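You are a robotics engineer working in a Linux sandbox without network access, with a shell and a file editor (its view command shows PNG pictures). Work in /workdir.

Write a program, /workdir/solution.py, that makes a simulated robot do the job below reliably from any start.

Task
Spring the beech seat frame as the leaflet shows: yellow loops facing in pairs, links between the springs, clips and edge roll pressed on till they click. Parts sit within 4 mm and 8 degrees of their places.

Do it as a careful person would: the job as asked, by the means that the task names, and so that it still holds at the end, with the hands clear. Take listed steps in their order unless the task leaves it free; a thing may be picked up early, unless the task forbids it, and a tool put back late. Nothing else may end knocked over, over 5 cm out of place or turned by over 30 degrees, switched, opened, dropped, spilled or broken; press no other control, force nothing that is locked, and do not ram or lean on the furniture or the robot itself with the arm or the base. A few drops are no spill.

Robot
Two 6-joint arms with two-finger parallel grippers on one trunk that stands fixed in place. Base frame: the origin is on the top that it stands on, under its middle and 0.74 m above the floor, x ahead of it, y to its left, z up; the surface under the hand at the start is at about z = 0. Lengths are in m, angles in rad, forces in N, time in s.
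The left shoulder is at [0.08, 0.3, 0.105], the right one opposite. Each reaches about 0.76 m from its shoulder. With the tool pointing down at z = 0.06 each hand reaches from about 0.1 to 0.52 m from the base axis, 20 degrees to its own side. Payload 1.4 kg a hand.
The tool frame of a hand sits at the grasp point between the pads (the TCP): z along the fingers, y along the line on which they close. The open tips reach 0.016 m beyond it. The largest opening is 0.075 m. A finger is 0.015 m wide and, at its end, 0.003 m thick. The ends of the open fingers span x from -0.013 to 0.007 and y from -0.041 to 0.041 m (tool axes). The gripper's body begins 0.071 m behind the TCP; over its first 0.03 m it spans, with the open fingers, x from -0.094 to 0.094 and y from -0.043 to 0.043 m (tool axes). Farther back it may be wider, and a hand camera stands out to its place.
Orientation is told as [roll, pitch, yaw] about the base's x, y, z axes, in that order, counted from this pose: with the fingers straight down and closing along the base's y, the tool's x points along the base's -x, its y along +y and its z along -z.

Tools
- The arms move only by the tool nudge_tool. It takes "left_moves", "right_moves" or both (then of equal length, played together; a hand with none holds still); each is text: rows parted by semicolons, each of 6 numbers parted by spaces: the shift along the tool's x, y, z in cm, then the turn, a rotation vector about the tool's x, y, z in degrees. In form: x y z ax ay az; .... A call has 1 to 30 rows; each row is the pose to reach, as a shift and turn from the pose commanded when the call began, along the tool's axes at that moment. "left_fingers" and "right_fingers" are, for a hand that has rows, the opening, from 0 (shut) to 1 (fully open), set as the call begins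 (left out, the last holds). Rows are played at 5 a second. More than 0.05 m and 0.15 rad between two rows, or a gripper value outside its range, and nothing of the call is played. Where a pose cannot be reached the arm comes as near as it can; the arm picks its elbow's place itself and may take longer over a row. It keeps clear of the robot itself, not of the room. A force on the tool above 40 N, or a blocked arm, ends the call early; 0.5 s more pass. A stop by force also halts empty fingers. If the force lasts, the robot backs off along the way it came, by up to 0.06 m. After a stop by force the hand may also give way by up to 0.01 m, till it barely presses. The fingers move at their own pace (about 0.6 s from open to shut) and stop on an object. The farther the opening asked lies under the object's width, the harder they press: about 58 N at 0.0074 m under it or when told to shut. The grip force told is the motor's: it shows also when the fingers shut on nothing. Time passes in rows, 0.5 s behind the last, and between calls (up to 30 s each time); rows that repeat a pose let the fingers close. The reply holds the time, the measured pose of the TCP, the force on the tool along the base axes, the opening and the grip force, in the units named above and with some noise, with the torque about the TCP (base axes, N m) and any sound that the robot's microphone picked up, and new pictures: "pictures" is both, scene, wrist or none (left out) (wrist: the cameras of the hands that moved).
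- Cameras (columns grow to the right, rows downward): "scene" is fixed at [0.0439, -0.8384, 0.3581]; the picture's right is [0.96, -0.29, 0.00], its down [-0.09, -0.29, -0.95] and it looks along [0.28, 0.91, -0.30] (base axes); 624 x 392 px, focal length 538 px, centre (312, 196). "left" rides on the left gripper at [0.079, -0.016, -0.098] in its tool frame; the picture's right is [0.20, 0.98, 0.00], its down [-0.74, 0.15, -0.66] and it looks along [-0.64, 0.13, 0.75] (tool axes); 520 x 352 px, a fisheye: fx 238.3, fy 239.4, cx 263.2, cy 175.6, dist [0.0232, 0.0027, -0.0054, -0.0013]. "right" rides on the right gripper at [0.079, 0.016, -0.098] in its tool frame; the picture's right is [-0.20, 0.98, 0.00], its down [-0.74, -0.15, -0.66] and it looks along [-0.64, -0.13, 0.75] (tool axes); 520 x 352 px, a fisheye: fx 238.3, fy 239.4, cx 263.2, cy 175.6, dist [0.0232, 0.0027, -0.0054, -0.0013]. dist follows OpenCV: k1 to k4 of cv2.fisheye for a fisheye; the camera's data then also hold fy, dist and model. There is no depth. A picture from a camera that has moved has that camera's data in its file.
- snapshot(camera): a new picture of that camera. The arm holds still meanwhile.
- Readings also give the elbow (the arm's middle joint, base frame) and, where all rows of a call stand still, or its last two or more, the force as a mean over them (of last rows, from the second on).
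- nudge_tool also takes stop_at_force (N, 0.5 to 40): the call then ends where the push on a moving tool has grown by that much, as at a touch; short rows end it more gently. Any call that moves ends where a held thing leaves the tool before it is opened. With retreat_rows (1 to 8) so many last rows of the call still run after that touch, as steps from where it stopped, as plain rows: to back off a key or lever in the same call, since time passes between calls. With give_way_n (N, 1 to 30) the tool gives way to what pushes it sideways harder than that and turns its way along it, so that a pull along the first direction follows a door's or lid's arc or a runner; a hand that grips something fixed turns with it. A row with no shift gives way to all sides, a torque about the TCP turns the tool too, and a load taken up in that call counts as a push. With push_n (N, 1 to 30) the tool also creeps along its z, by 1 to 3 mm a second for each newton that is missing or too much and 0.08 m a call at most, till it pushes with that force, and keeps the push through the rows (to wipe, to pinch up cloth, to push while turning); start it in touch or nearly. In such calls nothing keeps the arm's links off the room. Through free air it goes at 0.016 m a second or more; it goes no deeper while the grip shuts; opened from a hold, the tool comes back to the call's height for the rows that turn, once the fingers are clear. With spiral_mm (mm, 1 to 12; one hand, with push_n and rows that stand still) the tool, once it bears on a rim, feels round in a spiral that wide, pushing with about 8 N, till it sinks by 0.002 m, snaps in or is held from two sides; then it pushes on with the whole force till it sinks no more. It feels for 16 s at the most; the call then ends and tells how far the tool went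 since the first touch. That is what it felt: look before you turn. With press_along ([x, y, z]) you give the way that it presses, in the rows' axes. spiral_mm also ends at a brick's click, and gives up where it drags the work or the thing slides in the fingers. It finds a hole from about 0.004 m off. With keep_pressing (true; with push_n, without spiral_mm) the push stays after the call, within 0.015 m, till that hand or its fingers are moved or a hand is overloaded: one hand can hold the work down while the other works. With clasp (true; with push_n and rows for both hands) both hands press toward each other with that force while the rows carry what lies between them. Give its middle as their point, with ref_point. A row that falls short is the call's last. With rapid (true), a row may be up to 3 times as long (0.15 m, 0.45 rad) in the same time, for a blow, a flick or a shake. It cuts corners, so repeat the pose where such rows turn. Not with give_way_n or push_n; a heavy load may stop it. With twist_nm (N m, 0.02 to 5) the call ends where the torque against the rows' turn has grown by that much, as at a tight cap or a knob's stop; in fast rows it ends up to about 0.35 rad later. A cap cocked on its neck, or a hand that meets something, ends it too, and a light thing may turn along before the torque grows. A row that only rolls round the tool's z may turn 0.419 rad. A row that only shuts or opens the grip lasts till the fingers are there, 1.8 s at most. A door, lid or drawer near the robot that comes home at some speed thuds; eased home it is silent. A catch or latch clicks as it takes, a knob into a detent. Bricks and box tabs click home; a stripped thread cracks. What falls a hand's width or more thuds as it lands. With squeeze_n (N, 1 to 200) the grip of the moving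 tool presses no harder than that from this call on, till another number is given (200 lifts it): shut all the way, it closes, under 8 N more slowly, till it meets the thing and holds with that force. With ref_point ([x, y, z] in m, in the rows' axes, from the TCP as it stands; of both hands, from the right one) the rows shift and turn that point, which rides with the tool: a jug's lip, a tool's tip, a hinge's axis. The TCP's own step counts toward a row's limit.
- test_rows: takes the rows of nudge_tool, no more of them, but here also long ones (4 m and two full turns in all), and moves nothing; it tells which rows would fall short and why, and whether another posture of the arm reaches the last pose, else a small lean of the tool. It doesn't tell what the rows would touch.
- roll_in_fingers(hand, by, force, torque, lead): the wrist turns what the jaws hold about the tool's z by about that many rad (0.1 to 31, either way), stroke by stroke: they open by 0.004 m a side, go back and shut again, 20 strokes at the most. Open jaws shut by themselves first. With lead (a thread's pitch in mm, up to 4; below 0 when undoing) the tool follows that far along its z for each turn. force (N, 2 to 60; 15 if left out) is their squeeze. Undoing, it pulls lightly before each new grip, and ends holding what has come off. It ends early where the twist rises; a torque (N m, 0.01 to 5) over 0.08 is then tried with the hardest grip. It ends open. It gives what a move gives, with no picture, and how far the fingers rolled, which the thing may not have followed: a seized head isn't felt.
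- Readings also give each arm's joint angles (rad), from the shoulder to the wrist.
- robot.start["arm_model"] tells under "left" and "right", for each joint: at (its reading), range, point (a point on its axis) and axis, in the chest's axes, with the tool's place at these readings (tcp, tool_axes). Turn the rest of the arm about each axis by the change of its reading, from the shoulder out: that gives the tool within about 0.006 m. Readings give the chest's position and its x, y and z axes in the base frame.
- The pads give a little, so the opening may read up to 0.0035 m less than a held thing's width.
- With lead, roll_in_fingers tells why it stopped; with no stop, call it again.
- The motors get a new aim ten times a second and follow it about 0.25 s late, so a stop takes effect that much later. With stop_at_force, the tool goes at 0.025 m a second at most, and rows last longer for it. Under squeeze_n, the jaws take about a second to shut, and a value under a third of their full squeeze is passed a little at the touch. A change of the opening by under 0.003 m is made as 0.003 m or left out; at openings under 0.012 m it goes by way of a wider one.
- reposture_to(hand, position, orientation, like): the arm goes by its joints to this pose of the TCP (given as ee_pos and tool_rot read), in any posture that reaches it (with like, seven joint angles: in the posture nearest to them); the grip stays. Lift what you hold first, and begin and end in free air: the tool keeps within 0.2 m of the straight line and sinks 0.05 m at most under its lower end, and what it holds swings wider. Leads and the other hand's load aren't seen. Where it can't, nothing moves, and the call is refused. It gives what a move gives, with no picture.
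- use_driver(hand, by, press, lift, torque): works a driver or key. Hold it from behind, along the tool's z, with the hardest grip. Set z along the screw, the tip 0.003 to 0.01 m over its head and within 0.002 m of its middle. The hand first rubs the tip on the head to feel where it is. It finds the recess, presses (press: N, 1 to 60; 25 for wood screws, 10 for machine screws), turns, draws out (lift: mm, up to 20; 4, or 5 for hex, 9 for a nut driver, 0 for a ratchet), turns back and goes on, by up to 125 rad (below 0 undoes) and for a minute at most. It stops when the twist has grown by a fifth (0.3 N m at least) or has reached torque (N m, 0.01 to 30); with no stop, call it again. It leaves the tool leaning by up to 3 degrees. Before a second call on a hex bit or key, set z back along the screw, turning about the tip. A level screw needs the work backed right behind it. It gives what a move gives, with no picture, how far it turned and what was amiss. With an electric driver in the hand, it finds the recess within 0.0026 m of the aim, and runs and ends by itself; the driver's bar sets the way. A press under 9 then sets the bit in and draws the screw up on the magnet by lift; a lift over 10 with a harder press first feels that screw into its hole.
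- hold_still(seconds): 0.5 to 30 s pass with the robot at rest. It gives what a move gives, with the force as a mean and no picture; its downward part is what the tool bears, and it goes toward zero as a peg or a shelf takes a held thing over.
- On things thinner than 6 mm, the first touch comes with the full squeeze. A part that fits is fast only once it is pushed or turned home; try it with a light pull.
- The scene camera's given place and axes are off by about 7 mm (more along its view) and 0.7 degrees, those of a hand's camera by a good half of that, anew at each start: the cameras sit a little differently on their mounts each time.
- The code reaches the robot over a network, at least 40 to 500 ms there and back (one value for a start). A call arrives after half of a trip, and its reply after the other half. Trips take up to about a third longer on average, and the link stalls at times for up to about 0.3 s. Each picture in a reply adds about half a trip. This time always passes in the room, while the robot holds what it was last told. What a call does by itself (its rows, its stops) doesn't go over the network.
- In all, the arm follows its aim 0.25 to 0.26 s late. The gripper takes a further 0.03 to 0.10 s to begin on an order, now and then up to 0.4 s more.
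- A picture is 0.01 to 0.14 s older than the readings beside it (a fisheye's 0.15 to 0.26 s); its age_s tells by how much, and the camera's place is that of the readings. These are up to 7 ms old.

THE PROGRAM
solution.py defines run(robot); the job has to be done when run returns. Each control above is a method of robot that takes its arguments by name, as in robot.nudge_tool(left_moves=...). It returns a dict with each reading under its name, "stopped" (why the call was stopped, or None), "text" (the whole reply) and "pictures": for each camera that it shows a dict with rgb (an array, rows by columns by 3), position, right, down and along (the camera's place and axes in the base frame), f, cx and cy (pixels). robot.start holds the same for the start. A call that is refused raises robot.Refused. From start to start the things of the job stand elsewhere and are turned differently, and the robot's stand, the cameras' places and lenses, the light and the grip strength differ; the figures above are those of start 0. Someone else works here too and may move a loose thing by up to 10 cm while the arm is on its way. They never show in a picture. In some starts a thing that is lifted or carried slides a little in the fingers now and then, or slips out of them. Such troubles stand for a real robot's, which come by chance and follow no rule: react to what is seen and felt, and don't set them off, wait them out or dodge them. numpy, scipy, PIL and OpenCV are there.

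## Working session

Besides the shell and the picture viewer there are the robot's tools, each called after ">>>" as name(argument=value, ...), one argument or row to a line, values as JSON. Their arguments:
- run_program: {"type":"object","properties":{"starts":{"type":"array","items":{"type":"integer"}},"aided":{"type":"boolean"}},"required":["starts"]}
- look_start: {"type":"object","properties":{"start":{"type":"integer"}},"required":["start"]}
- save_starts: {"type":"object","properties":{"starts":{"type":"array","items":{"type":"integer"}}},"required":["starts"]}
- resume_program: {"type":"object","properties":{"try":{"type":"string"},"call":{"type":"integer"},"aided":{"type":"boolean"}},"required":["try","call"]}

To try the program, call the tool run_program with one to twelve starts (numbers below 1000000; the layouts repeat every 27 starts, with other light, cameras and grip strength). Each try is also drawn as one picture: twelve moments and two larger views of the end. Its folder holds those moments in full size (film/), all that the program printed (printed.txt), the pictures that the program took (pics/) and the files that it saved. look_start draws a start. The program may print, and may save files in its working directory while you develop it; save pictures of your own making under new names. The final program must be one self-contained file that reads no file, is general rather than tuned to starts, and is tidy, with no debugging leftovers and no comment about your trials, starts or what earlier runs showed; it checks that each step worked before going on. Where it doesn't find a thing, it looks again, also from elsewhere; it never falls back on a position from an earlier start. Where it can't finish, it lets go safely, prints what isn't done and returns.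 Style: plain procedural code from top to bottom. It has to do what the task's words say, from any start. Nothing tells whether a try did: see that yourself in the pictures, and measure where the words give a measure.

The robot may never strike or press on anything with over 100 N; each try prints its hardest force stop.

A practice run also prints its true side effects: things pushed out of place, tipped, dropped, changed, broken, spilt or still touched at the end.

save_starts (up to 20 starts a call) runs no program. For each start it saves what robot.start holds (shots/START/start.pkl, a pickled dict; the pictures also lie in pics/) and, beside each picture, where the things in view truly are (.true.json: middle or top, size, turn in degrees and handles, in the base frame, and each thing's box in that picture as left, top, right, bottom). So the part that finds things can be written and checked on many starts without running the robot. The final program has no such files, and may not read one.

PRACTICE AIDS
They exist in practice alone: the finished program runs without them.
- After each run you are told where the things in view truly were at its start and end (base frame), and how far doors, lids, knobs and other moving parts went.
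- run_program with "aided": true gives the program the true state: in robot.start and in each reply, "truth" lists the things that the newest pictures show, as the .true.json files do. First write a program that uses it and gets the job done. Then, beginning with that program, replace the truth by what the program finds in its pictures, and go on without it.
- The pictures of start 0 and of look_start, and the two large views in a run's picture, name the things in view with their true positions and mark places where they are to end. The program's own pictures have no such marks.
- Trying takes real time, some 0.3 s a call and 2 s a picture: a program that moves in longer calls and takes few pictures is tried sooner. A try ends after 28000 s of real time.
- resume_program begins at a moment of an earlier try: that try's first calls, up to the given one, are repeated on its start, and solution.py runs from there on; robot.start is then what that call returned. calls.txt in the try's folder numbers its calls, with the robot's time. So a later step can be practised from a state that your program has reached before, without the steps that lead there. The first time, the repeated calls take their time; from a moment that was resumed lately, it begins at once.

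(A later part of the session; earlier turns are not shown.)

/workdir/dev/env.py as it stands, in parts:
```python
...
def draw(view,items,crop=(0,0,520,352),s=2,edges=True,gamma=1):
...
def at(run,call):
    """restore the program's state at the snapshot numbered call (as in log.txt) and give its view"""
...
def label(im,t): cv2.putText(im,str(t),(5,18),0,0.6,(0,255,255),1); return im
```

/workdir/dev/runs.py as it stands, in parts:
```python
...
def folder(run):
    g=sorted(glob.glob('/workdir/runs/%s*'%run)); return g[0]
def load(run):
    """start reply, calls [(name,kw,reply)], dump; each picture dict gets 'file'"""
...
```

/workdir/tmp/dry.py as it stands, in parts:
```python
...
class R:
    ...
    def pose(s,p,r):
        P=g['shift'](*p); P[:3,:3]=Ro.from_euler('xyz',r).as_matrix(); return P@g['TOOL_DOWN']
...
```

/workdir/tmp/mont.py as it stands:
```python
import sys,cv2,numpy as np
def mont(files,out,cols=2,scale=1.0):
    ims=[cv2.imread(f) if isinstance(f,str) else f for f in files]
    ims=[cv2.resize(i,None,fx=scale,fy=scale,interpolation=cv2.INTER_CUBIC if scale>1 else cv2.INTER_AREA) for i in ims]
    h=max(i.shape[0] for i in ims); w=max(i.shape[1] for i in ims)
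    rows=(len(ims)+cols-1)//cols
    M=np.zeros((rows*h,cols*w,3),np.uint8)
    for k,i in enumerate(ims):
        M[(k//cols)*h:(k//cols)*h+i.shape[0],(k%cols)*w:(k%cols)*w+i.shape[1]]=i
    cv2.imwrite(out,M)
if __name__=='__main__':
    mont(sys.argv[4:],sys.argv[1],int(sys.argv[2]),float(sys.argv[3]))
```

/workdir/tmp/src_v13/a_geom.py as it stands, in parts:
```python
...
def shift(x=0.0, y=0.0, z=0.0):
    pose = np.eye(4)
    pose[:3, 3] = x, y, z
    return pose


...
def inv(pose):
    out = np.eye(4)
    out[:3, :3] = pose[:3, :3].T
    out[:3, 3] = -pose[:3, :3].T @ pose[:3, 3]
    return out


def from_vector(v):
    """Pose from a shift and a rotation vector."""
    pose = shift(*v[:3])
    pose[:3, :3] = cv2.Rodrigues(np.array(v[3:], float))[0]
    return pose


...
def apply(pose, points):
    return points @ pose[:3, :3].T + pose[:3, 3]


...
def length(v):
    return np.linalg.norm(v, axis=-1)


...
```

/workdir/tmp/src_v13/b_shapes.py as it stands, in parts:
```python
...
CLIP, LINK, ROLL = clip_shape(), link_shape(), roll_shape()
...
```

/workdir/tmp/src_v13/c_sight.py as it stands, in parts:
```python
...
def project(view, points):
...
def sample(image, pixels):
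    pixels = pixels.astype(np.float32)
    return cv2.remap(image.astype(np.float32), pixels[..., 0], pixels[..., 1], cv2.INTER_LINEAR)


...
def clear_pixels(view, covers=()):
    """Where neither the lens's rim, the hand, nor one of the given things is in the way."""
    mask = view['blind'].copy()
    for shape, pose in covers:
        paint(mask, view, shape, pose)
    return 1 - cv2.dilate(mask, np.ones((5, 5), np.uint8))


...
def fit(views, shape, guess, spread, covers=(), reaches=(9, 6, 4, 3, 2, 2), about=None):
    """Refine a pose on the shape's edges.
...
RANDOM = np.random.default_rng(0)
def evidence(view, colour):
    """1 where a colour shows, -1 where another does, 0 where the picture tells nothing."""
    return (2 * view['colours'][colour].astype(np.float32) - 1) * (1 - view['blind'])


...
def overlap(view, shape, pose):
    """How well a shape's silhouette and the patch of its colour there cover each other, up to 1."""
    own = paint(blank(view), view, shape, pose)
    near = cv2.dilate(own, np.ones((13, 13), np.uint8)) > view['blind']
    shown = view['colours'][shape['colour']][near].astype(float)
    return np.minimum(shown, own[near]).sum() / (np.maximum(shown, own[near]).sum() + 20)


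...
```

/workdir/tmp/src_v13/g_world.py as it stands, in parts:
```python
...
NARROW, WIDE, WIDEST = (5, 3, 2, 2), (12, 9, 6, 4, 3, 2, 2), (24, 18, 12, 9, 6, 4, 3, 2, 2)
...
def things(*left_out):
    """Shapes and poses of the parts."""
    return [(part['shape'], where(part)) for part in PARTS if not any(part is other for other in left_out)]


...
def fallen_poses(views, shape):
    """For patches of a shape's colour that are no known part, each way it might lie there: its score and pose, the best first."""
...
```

```bash
cd /workdir && cat dev/restore.py dev/pulltest.py | head -60; cat dev/runs.py tmp/ed.py; cat dev/fake.py | head -150
```

```text
def restore(robot, name, call):
    import pickle
    s, C, D = pickle.load(open('/workdir/runs/%s/calls.pkl' % name, 'rb'))
    i, (B, A, P, b) = [x for x in D['views'] if x[0] <= call][-1]
    SH = {S['name']: S for S in (SPRING, CLIP, LINK, ROLL)}
    BELIEF.update(B); WORLD.update(board=b, unknown=D['unknown'])
    seats = [x for _, ss in STEPS for x in ss]
    for p in P:
        part = add_part(SH[p['shape']], p['pose'], p['rest'], p['sure'], p['fallen'])
        for k in ('seat', 'bound'):
            if k in p: part[k] = next(x for x in seats if np.allclose(x, p[k], atol=1e-3))
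        if 'gripped' in p: part['gripped'] = p['gripped']
    for h in SIDES: ARMS[h].update(A[h])
    SESSION['robot'] = robot
    note(robot.start)
    SESSION['clicks'] = sum('seat' in p and p['shape']['clicks'] for p in PARTS)
    for h in SIDES: anchor(h)

def run(robot):
    restore(robot, '033_start76', 236)
    part = next(p for p in PARTS if p['shape'] is CLIP and p['rest'] == 'frame' and 'seat' not in p)
    seat = part['bound']
    for k in range(2):
        way = route(part, heights_without(part), seat)
        side, grasp = way['side'], way['grasp']
        print('grip', grip(part, side, grasp))
        lift(side)
        if k == 0:
            lift(side, 0.02)
        print('z', where(part)[2, 3], SESSION['clicks'])
        print('insert', insert(part, grasp, *way['place']))
        n = SESSION['clicks']
        press(side, n)
        release(part, grasp, 'frame')
        print('clicks', n, SESSION['clicks'])
        relocate(part, look(side))
import glob,pickle,re,os,cv2,numpy as np
def folder(run):
    g=sorted(glob.glob('/workdir/runs/%s*'%run)); return g[0]
def load(run):
    """start reply, calls [(name,kw,reply)], dump; each picture dict gets 'file'"""
    d=folder(run); s,C,D=pickle.load(open(d+'/calls.pkl','rb'))
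    files={c:[f for f in sorted(glob.glob(d+'/pics/*_%s.png'%c),key=lambda f:int(os.path.basename(f).split('_')[0]))] for c in('left','right','scene')}
    need={c:sum(c in r.get('pictures',{}) for n,k,r in C) for c in files}
    for c,p in s['pictures'].items(): p['file']=files[c][0] if files[c] else None
    k={c:len(files[c])-need[c] for c in files}
    for n,kw,r in C:
        for c,p in r.get('pictures',{}).items(): p['file']=files[c][k[c]]; k[c]+=1
    return s,C,D
def pic(p): return dict(p,rgb=cv2.imread(p['file'])[...,::-1].copy())
def named(run):
    s,C,D=load(run); out={}
    for l in open(folder(run)+'/log.txt'):
        m=re.match(r'\[(\d+)\] SNAP (\S+) (\S+)',l)
        if m:
            i=int(m[1])-1; last=next(C[j][2] for j in range(i,-1,-1) if 'left_ee_pos' in C[j][2])
            out[m[2]]=dict(C[i][2]['pictures'][m[3]],side=m[3],reading=last,truth=C[i][2].get('truth'))
    return out
import re
def sub(f,a,b,n=1):
    s=open(f).read(); assert s.count(a)>=1,(f,a); assert n!=1 or s.count(a)==1,(f,a,s.count(a)); open(f,'w').write(s.replace(a,b))
def func(f,name,new):
    s=open(f).read(); m=re.search(r'^def %s\([^\n]*\n(?:(?:[ \t][^\n]*)?\n)*'%name,s,re.M)
    assert m,(f,name); tail='\n\n' if m.end()<len(s) else ''
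    open(f,'w').write(s[:m.start()]+(new.strip('\n')+'\n'+tail if new else '')+s[m.end():])
A,B,C,D,E,F,G,H,Z=['/workdir/src/%s.py'%n for n in 'a_geom b_shapes c_sight d_calib e_plan f_move g_world h_handle z_main'.split()]
# offline stand-in: python3 dev/fake.py LAYOUT [events]; events like move:frame:12 (at pick n), drop:3, slip:5
import os,sys,pickle,runpy,time,numpy as np,cv2
from scipy.spatial.transform import Rotation as Ro
lay=int(sys.argv[1]); EV=[e.split(':') for e in sys.argv[2:]]
d='/tmp/fake/%d'%lay; os.makedirs(d,exist_ok=True); os.chdir(d)
g=runpy.run_path('/workdir/solution.py')['run'].__globals__; globals().update({k:v for k,v in g.items() if not k.startswith('_') and k!='run'})
L=pickle.load(open('/workdir/dev/layouts.pkl','rb'))[lay]; rng=np.random.default_rng(lay)
B=L['clips'][0]@shift(0.028,-0.069,-0.02)
W=dict(frame=L['frame'],board=B,table=np.eye(4))
P=[dict(shape=S,pose=X,on='table') for S,l in((SPRING,L['springs']),(LINK,L['links']),(ROLL,L['roll'])) for X in l]+[dict(shape=CLIP,pose=x,on='board') for x in SLOTS]
COL=dict(wood=(215,180,135),white=(200,205,205),red=(190,60,45),blue=(90,125,165),dark=(45,45,45),hole=(40,30,20))
def at(p): return W[p['on']]@p['pose']
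def _margin(q): return np.minimum(np.minimum(q - JOINT_LOW, JOINT_HIGH - q).min(-1), q[..., 2] - ELBOW_BEND - 0.2)
class R:
    Refused=KeyError
    def __init__(s):
        st=pickle.load(open(f'/workdir/shots/{lay}/start.pkl','rb')); s.st=st; s.w={}; s.cmd={}; s.M={}; s.t=0; s.picks=0; s.n=0; s.pics=0
        for h in SIDES: W[h]=s.cmd[h]=read_pose(st,h); s.w[h]=0.075; s.M[h]=inv(W[h])@camera_pose(st['pictures'][h])
        s.start=dict(s.reply(),pictures={h:s.pic(h) for h in SIDES})
    def pic(s,h):
        s.pics+=1; p=s.st['pictures'][h]; C=W[h]@s.M[h]; im=np.zeros((704,1040,3),np.uint8); im[:]=(88,110,92)
        v=dict(camera=C,dist=np.array(p['dist']),focal=2*np.array([p['f'],p['fy']]),centre=2*np.array([p['cx'],p['cy']])+.5)
        def poly(c,col):
            if ((c-C[:3,3])@C[:3,2]).max()<0.01: return
            cv2.fillPoly(im,[np.round((project(v,rim(v,c,3)[0]))*16).astype(np.int32)],col,shift=4)
        def show(S,X):
            for c in S.get('pieces',()): poly(apply(X,c),COL[S['colour']])
            for c,k in S.get('details',()): poly(apply(X,c),COL[k])
            if 'line' in S:
                l=apply(X,S['line']); px=np.round(project(v,l)*16).astype(int); z=length(l-C[:3,3])
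                for i in range(199):
                    if (l[i]-C[:3,3])@C[:3,2]>0.02: cv2.line(im,tuple(px[i]),tuple(px[i+1]),(225,190,50) if 94<=i<105 else (62,65,70),max(1,int(.004*v['focal'][0]/z[i])),shift=4)
        show(FRAME,W['frame']); show(BOARD,W['board'])
        for q in sorted(P,key=lambda q:at(q)[2,3]-0.01*length(at(q)[:3,3]-C[:3,3])):
            show(bulk(q['shape']) if q['on'] in('frame','board') else q['shape'],at(q))
        show(finger_shape(s.w[h]),W[h])
        im=cv2.GaussianBlur(cv2.resize(im,(520,352),interpolation=cv2.INTER_AREA),(0,0),.7)
        im=np.clip(im+rng.normal(size=im.shape)*2,0,255).astype(np.uint8)
        if os.environ.get('PICS'): cv2.imwrite('%03d.png'%s.n,im[...,::-1])
        return dict(p,rgb=im,position=C[:3,3],right=C[:3,0],down=C[:3,1],along=C[:3,2])
    def reply(s,heard=None,stopped=None):
        r=dict(stopped=stopped,text='time'+('\nheard: '+heard if heard else ''),pictures={},time=s.t); s.n+=1
        if heard: r['heard']=heard
        for h in SIDES:
            r.update({h+'_ee_pos':W[h][:3,3],h+'_tool_rot':Ro.from_matrix((W[h]@TOOL_DOWN)[:3,:3]).as_euler('xyz'),h+'_grip_width':s.w[h],h+'_grip_force':0,h+'_joint angles':[0]*7,h+'_force':[0,0,0]})
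        return r
    def snapshot(s,camera): s.n+=1; return dict(pictures={camera:s.pic(camera)},text='')
    def reposture_to(s,hand,position,orientation,like=None):
        X=shift(*position); X[:3,:3]=Ro.from_euler('xyz',orientation).as_matrix(); W[hand]=s.cmd[hand]=X@TOOL_DOWN; return s.reply()
    def test_rows(s,**k): return s.reply()
    def seat(s,p):
        for S,seats in STEPS:
            for x in seats:
                if S is p['shape']:
                    for y in alike(S,x):
                        e=to_vector(inv(W['frame']@y)@at(p))
                        if length(e[:2])<.012 and abs(e[5])<.3 and e[2]<0.016: return y,length(e[:2])
        return None,1
    def free(s,p,fall=False):
        y,e=s.seat(p)
        if e<0.003: p.update(on='frame',pin=None,pose=y if p.get('home') or not p['shape']['clicks'] else shift(z=.002)@y)
        else:
            if not fall and at(p)[2,3]>0.006: print('DROPPED',p['shape']['name'],at(p)[:3,3])
            p.update(pose=level(at(p)),on='table')
    def nudge_tool(s,**k):
        heard=stopped=None
        for h in SIDES:
            if h+'_moves' not in k: continue
            held=next((p for p in P if p['on']==h),None); o=k.get(h+'_fingers')
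            if o is not None:
                assert 0<=o<=1
                if held and o*.075>s.w[h]: s.free(held); held=None
                if not held:
                    old,s.w[h]=s.w[h],o*.075; s.fr=None; t=apply(inv(W['frame'])@W[h],np.array([0,0,.012]))
                    if o==0 and abs(abs(t[0])-.146)<.006 and abs(t[1])<.1 and t[2]<.028: s.fr=(h,inv(W[h])@W['frame']); s.w[h]=.027
                    for p in P:
                        X=inv(W[h]@shift(0,0,.009))@at(p)
                        for G,w,_ in p['shape']['grips']:
                            mid=apply(X@G,np.array([0,0,p['shape']['tips']+.004]))
                            if o==0 and abs(mid[0])<.012 and abs(mid[2])<.012 and abs(mid[1])<(old-w)/2 and abs((X@G)[1,1])>.9 and not held:
                                pin=s.seat(p)[0] if p['on']=='frame' and p['shape']['clicks'] else None; Y=at(p); a=wrap(np.arctan2(W[h][1,1],W[h][0,1])-np.arctan2((Y@G)[1,1],(Y@G)[0,1]),np.pi); p.update(on='table',pose=Y@G@turn(2,a)@inv(G))
                                held=p; p.update(pose=shift(0,-mid[1],0)@inv(W[h])@at(p),on=h,pin=pin); s.w[h]=w-.001; s.picks+=1; s.since=0
            rows=np.array([r.split() for r in k[h+'_moves'].split(';')],float)/np.repeat([100,180/np.pi],3); assert len(rows)<=30
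            Q=[np.eye(4)]+[from_vector(v) for v in rows]; c0=s.cmd[h]; s.t+=.2*len(rows)+.7
            for a,b in zip(Q,Q[1:]):
                v=to_vector(inv(a)@b); assert length(v[:3])<=0.05 and length(v[3:])<=0.15,v
                W[h]=s.cmd[h]=c0@b
                if getattr(s,'fr',None) and s.fr[0]==h: W['frame']=level(W[h]@s.fr[1])
                if _margin(inverse(h,W[h]))<-0.19: print('LIMIT',h,s.n,inverse(h,W[h]))
                if held and len(rows)>8:
                    if not hasattr(s,'H') or s.H[0]!=(s.picks,): s.H=((s.picks,),relief([(FRAME,W['frame']),(BOARD,W['board'])]+[(p['shape'],at(p)) for p in P if p is not held]))
                    c=clearance(s.H[1],at(held),footprint(held['shape'],0)); v2=to_vector(inv(c0@a)@W[h]); mv=length((c0@a)[:2,3]-W[h][:2,3])
                    if c<0 and mv>0.015: print('SCRAPE',held['shape']['name'],s.n,round(c,3),W[h][:3,3].round(2))
                if held:
                    y,e=s.seat(held)
                    if held.get('pin') is not None:
                        if at(held)[2,3]<held['pin'][2,3]+0.014: y=held['pin']
                        else: held['pin']=None; heard='pop' if held.get('home') else heard; held['home']=False
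                    if y is not None and (at(held)[2,3]<y[2,3]-0.003 or held.get('pin') is not None):
                        if at(held)[2,3]<y[2,3]-.012 and not held.get('home') and held['shape']['clicks']: held['home']=True; heard='snap'
                        held['pin']=y; W[h]=(W['frame']@y)@inv(held['pose'])
                    for e in EV:
                        if e[0] in('drop','slip') and int(e[1])==s.picks and W[h][2,3]>0.1:
                            EV.remove(e); print('event',e,held['shape']['name'])
                            if e[0]=='slip': held['pose']=PAD@from_vector([.002,0,.003,0,.1,0])@inv(PAD)@held['pose']
                            else: s.free(held,True); held=None; s.w[h]=0; stopped='lost'; break
                    if stopped: break
                for p in P:
                    if not held and p['on']=='frame' and p['shape']['clicks'] and not p.get('home') and s.w[h]<.01:
                        tip=apply(inv(at(p))@W[h],np.array([0,0,.016]))
                        if abs(tip[1])<.01 and abs(tip[0])<np.concatenate(p['shape']['pieces'])[:,0].max() and tip[2]<0: p.update(home=True,pose=shift(z=-.004)@p['pose']); heard='snap'
            for e in EV:
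                if e[0]=='pop' and int(e[1])<=s.picks and not held:
                    EV.remove(e); p=[p for p in P if p.get('home')][int(e[2])]; p.update(home=False,pose=shift(z=.002)@p['pose']); heard='pop'; print('event',e)
                if e[0]=='move' and int(e[2])<=s.picks and not held and W[h][2,3]>0.1:
                    EV.remove(e); print('event',e); D=flat(*np.array(e[3:6],float))
                    if e[1] in W: W[e[1]]=shift(*D[:3,3])@W[e[1]]@turn(2,yaw_of(D))
                    else:
                        p=[p for p in P if p['shape']['name'].endswith(e[1]) and p['on']=='table'][-1]; p['pose']=shift(*D[:3,3])@p['pose']@turn(2,yaw_of(D))
        return s.reply(heard,stopped)
t=time.time(); r=R(); g['run'](r)
ok=sum(p['on']=='frame' and (p.get('home') or not p['shape']['clicks']) for p in P)
print('layout',lay,'in place',ok,'of 17; picks',r.picks,'calls',r.n,'pics',r.pics,'sim %.0f s, cpu %.0f s'%(r.t,time.time()-t))
```

```bash
cd /workdir && cat > tmp/h1.py <<'EOF'
exec(open('/workdir/dev/env.py').read())
log=lambda *a:None
def hunt(views, shape, guess, spread):
    about = guess @ shift(*shape['pieces'][0].mean(0))
    points = apply(inv(about) @ guess, np.concatenate([(0.85 * corners + 0.15 * corners.mean(0))[::7] for corners in shape['pieces']]))
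    images = [cv2.GaussianBlur(evidence(view, shape['colour']), (0, 0), 1) for view in views]
    best = spread * RANDOM.normal(size=(150, 1, 6))
    for shrink in np.geomspace(1, 0.05, 16):
        tries = np.concatenate([best, best + shrink * np.minimum(spread, 0.5) * RANDOM.normal(size=(150, 11, 6))], axis=1).reshape(-1, 6)
        placed = apply(about, points @ Rotation.from_rotvec(-tries[:, 3:]).as_matrix() + tries[:, None, :3])
        scores = sum(sample(image, project(view, placed)).mean(1) for view, image in zip(views, images)).reshape(150, -1)
        best = tries.reshape(150, -1, 6)[np.arange(150), scores.argmax(1), None]
    poses = [about @ from_vector(change) @ inv(about) @ guess for change in best[np.argsort(-scores.max(1))[:8], 0]]
    return [fit(views, shape, pose, np.minimum(spread, 0.3), reaches=WIDE[2:]) for pose in poses]
import re
ims=[]
for run in sys.argv[1:]:
    s,C,D=runs.load(run); seen=[]
    for l in open(runs.folder(run)+'/log.txt'):
        m=re.match(r'\[(\d+)\] FALLEN clip (\S+) (\S+) \[\s*(\S+)\s+(\S+)\s+(\S+)\s*\] (.*)',l)
        if not m or float(m[3])<0.55: continue
        c=int(m[1]); xyz=np.array([float(m[k]) for k in (4,5,6)])
        if any(length(xyz[:2]-o[:2])<0.02 for o in seen): continue
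        seen.append(xyz)
        calls=[x[0] for x in D['views'] if x[0]<=c][-2:]
        for x in D['views']:
            for p in x[1][2]: p['shape']={'roll':'edge roll'}.get(p['shape'],p['shape'])
        views=[at(run,k) for k in calls]
        views=[dict(view, blind=1 - clear_pixels(view, [thing for thing in things() if thing[0] is CLIP])) for view in views]
        t=time.time(); sc,pose=fallen_poses(views,CLIP)[0]; t1=time.time()
        F=hunt(views,CLIP,pose,np.array([.008]*3+[2]*3))
        for f in F: f['score']=(f['share']+np.mean([overlap(v,CLIP,f['pose']) for v in views]))/2
        f=max(F,key=lambda f:f['score'])
        print(run,c,'old %.2f'%sc,pose[:3,3]*1e3,pose[2,:3],'new %.2f'%f['score'],f['pose'][:3,3]*1e3,f['pose'][2,:3],np.array([f['score'] for f in F]),'%.1f %.1f'%(t1-t,time.time()-t1))
        for v in views:
            u,w=project(v,f['pose'][:3,3]).astype(int); u=int(np.clip(u,32,488)); w=int(np.clip(w,32,320))
            ims.append(label(draw(v,[(CLIP,f['pose'])],crop=(u-32,w-32,u+32,w+32),s=2.5),run[-3:]+':%d'%c))
mont(ims,'tmp/m.png',8,1)
EOF
python3 tmp/h1.py 050_start199 032_start0 032_start1 032_start3 032_start4 032_start8 032_start9 032_start12 032_start26 031_start1 031_start3 031_start26 031_start4 2>&1 | cut -c1-230
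```

```text
050_start199 261 old 0.67 [237.56  -2.57  14.  ] [0. 0. 1.] new 0.91 [234.73  -0.44  17.96] [-0.66 -0.7  -0.27] [0.89 0.91 0.89 0.91 0.88 0.91 0.75 0.89] 1.1 0.7
032_start0 137 old 0.87 [ 364.39 -250.91   12.  ] [ 0.  0. -1.] new 0.86 [ 364.78 -249.73    9.8 ] [-0. -0. -1.] [0.86 0.82 0.83 0.82 0.84 0.83 0.84 0.85] 0.7 0.6
032_start1 174 old 0.85 [216.04 -65.7   34.  ] [0. 0. 1.] new 0.84 [215.28 -65.88  34.65] [-0.    0.01  1.  ] [0.84 0.83 0.83 0.83 0.83 0.83 0.84 0.83] 1.0 0.6
032_start3 194 old 0.85 [ 198.16 -421.12   20.  ] [0. 0. 1.] new 0.77 [ 195.73 -424.13   22.47] [0.01 0.54 0.84] [0.74 0.76 0.75 0.77 0.77 0.68 0.75 0.58] 0.9 0.7
032_start4 164 old 0.90 [ 263.31 -266.98   34.  ] [0. 0. 1.] new 0.87 [ 262.56 -266.86   35.58] [-0.03  0.05  1.  ] [0.81 0.86 0.81 0.86 0.85 0.87 0.83 0.85] 0.7 0.7
032_start8 192 old 0.30 [ 227.5  -295.55   32.  ] [ 0.  0. -1.] new 0.81 [ 224.77 -278.83   44.84] [-0.03  0.07 -1.  ] [0.79 0.78 0.76 0.78 0.79 0.81 0.81 0.79] 1.0 0.7
032_start9 146 old 0.90 [ 193.05 -409.23    7.91] [0. 1. 0.] new 0.91 [ 193.69 -408.76    8.01] [-0.02  1.   -0.07] [0.9  0.9  0.9  0.9  0.9  0.9  0.91 0.9 ] 1.4 0.7
032_start12 165 old 0.82 [ 235.74 -110.02   32.  ] [ 0.  0. -1.] new 0.76 [ 235.83 -107.96   27.  ] [-0.39  0.22 -0.89] [0.75 0.73 0.67 0.76 0.62 0.75 0.62 0.69] 0.9 0.7
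032_start26 135 old 0.72 [ 257.16 -289.63   20.  ] [0. 0. 1.] new 0.76 [ 257.56 -288.48   22.5 ] [ 0.06 -0.25  0.97] [0.74 0.74 0.73 0.76 0.71 0.74 0.72 0.76] 0.5 0.7
032_start26 172 old 0.86 [ 235.65 -322.33   27.91] [0. 1. 0.] new 0.84 [ 236.17 -320.83   29.27] [0.01 1.   0.01] [0.75 0.75 0.73 0.66 0.73 0.84 0.73 0.67] 0.9 0.7
031_start1 174 old 0.86 [ 288.62 -144.28   27.91] [0. 1. 0.] new 0.80 [ 288.57 -144.56   27.41] [ 0.02  1.   -0.02] [0.56 0.6  0.79 0.78 0.8  0.79 0.6  0.8 ] 1.0 0.6
031_start3 190 old 0.80 [ 251.17 -243.66    7.91] [0. 1. 0.] new 0.85 [ 250.39 -242.32    9.35] [-0.05  1.    0.01] [0.85 0.85 0.84 0.85 0.85 0.84 0.84 0.85] 1.2 0.8
031_start3 210 old 0.49 [ 196.89 -266.86   27.91] [0. 1. 0.] new 0.68 [ 193.71 -267.88   36.61] [ 0.31  0.47 -0.82] [0.63 0.65 0.65 0.68 0.61 0.64 0.65 0.66] 1.0 0.7
031_start3 324 old 0.86 [ 145.15 -399.29   20.  ] [0. 0. 1.] new 0.66 [ 142.75 -398.3    32.6 ] [-0.21  0.27 -0.94] [0.64 0.61 0.65 0.64 0.66 0.64 0.6  0.63] 1.2 0.7
031_start3 359 old 0.46 [ 169.84 -345.77   27.91] [0. 1. 0.] new 0.75 [ 171.66 -337.83   31.88] [-0.02  0.44 -0.9 ] [0.65 0.71 0.7  0.68 0.75 0.72 0.68 0.67] 0.5 0.7
031_start3 485 old 0.94 [ 281.5  -402.05   12.  ] [ 0.  0. -1.] new 0.94 [ 281.72 -402.19   11.65] [ 0.01 -0.02 -1.  ] [0.89 0.89 0.89 0.89 0.94 0.94 0.94 0.94] 0.9 0.8
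031_start3 563 old 0.82 [ 176.58 -415.3    32.  ] [ 0.  0. -1.] new 0.82 [ 176.51 -415.44   32.21] [-0.    0.11 -0.99] [0.79 0.79 0.81 0.8  0.8  0.81 0.82 0.81] 0.9 0.7
031_start3 594 old 0.84 [ 238.57 -355.14   32.  ] [ 0.  0. -1.] new 0.87 [ 238.9  -354.84   31.05] [-0.01 -0.02 -1.  ] [0.79 0.87 0.76 0.79 0.86 0.87 0.87 0.87] 1.0 0.6
031_start3 654 old 0.81 [ 214.7  -326.61   27.91] [0. 1. 0.] new 0.75 [ 215.76 -324.17   39.53] [ 0.03 -0.55 -0.84] [0.51 0.51 0.47 0.75 0.47 0.72 0.53 0.51] 1.1 0.7
031_start26 157 old 0.82 [ 255.25 -289.56   20.  ] [0. 0. 1.] new 0.86 [ 256.72 -290.61   19.04] [ 0.02 -0.14  0.99] [0.83 0.84 0.86 0.84 0.83 0.83 0.83 0.83] 1.0 0.8
031_start26 177 old 0.50 [ 173.32 -270.29   34.  ] [0. 0. 1.] new 0.81 [ 170.77 -269.19   40.37] [-0.68  0.39  0.62] [0.81 0.7  0.71 0.69 0.71 0.8  0.79 0.8 ] 1.5 0.8
031_start26 276 old 0.57 [ 219.12 -391.77   27.91] [0. 1. 0.] new 0.60 [ 219.67 -388.32   25.01] [ 0.88 -0.06 -0.47] [0.58 0.51 0.54 0.6  0.55 0.53 0.56 0.6 ] 0.9 0.7
031_start26 403 old 0.92 [ 308.28 -317.13   12.  ] [ 0.  0. -1.] new 0.93 [ 308.24 -317.48   10.95] [-0.03 -0.03 -1.  ] [0.82 0.82 0.83 0.83 0.91 0.81 0.93 0.93] 0.9 0.7
031_start26 435 old 0.77 [ 242.39 -311.77   32.  ] [ 0.  0. -1.] new 0.80 [ 242.16 -311.55   31.94] [-0.01  0.01 -1.  ] [0.79 0.8  0.79 0.79 0.79 0.79 0.79 0.79] 0.7 0.6
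031_start26 454 old 0.82 [ 234.82 -368.74   27.91] [0. 1. 0.] new 0.70 [ 230.69 -372.62   32.28] [ 0.02  0.12 -0.99] [0.7  0.55 0.5  0.6  0.64 0.63 0.54 0.57] 0.9 0.7
031_start26 483 old 0.44 [ 187.43 -339.64   32.  ] [ 0.  0. -1.] new 0.68 [ 187.37 -340.48   29.56] [-0.1   0.43 -0.9 ] [0.68 0.57 0.6  0.43 0.56 0.6  0.46 0.37] 0.6 0.6
031_start4 295 old 0.88 [ 312.85 -150.1     7.91] [0. 1. 0.] new 0.90 [ 312.21 -149.79    8.66] [ 0.    1.   -0.02] [0.9  0.89 0.88 0.88 0.88 0.88 0.87 0.88] 0.8 0.7
031_start4 418 old 0.90 [ 241.19 -267.17   27.91] [0. 1. 0.] new 0.89 [ 240.83 -267.45   29.23] [0.01 1.   0.  ] [0.89 0.89 0.89 0.89 0.89 0.89 0.89 0.89] 0.8 0.6
031_start4 593 old 0.87 [ 262.05 -419.9     7.91] [0. 1. 0.] new 0.90 [ 260.85 -419.76    9.47] [-0.02 -1.    0.  ] [0.89 0.89 0.9  0.89 0.9  0.89 0.9  0.9 ] 0.8 0.6
031_start4 647 old 0.88 [ 279.54 -309.93   27.91] [0. 1. 0.] new 0.79 [ 274.12 -298.94   32.28] [ 0.04 -0.87 -0.5 ] [0.75 0.78 0.73 0.78 0.79 0.72 0.76 0.75] 1.0 0.8
```

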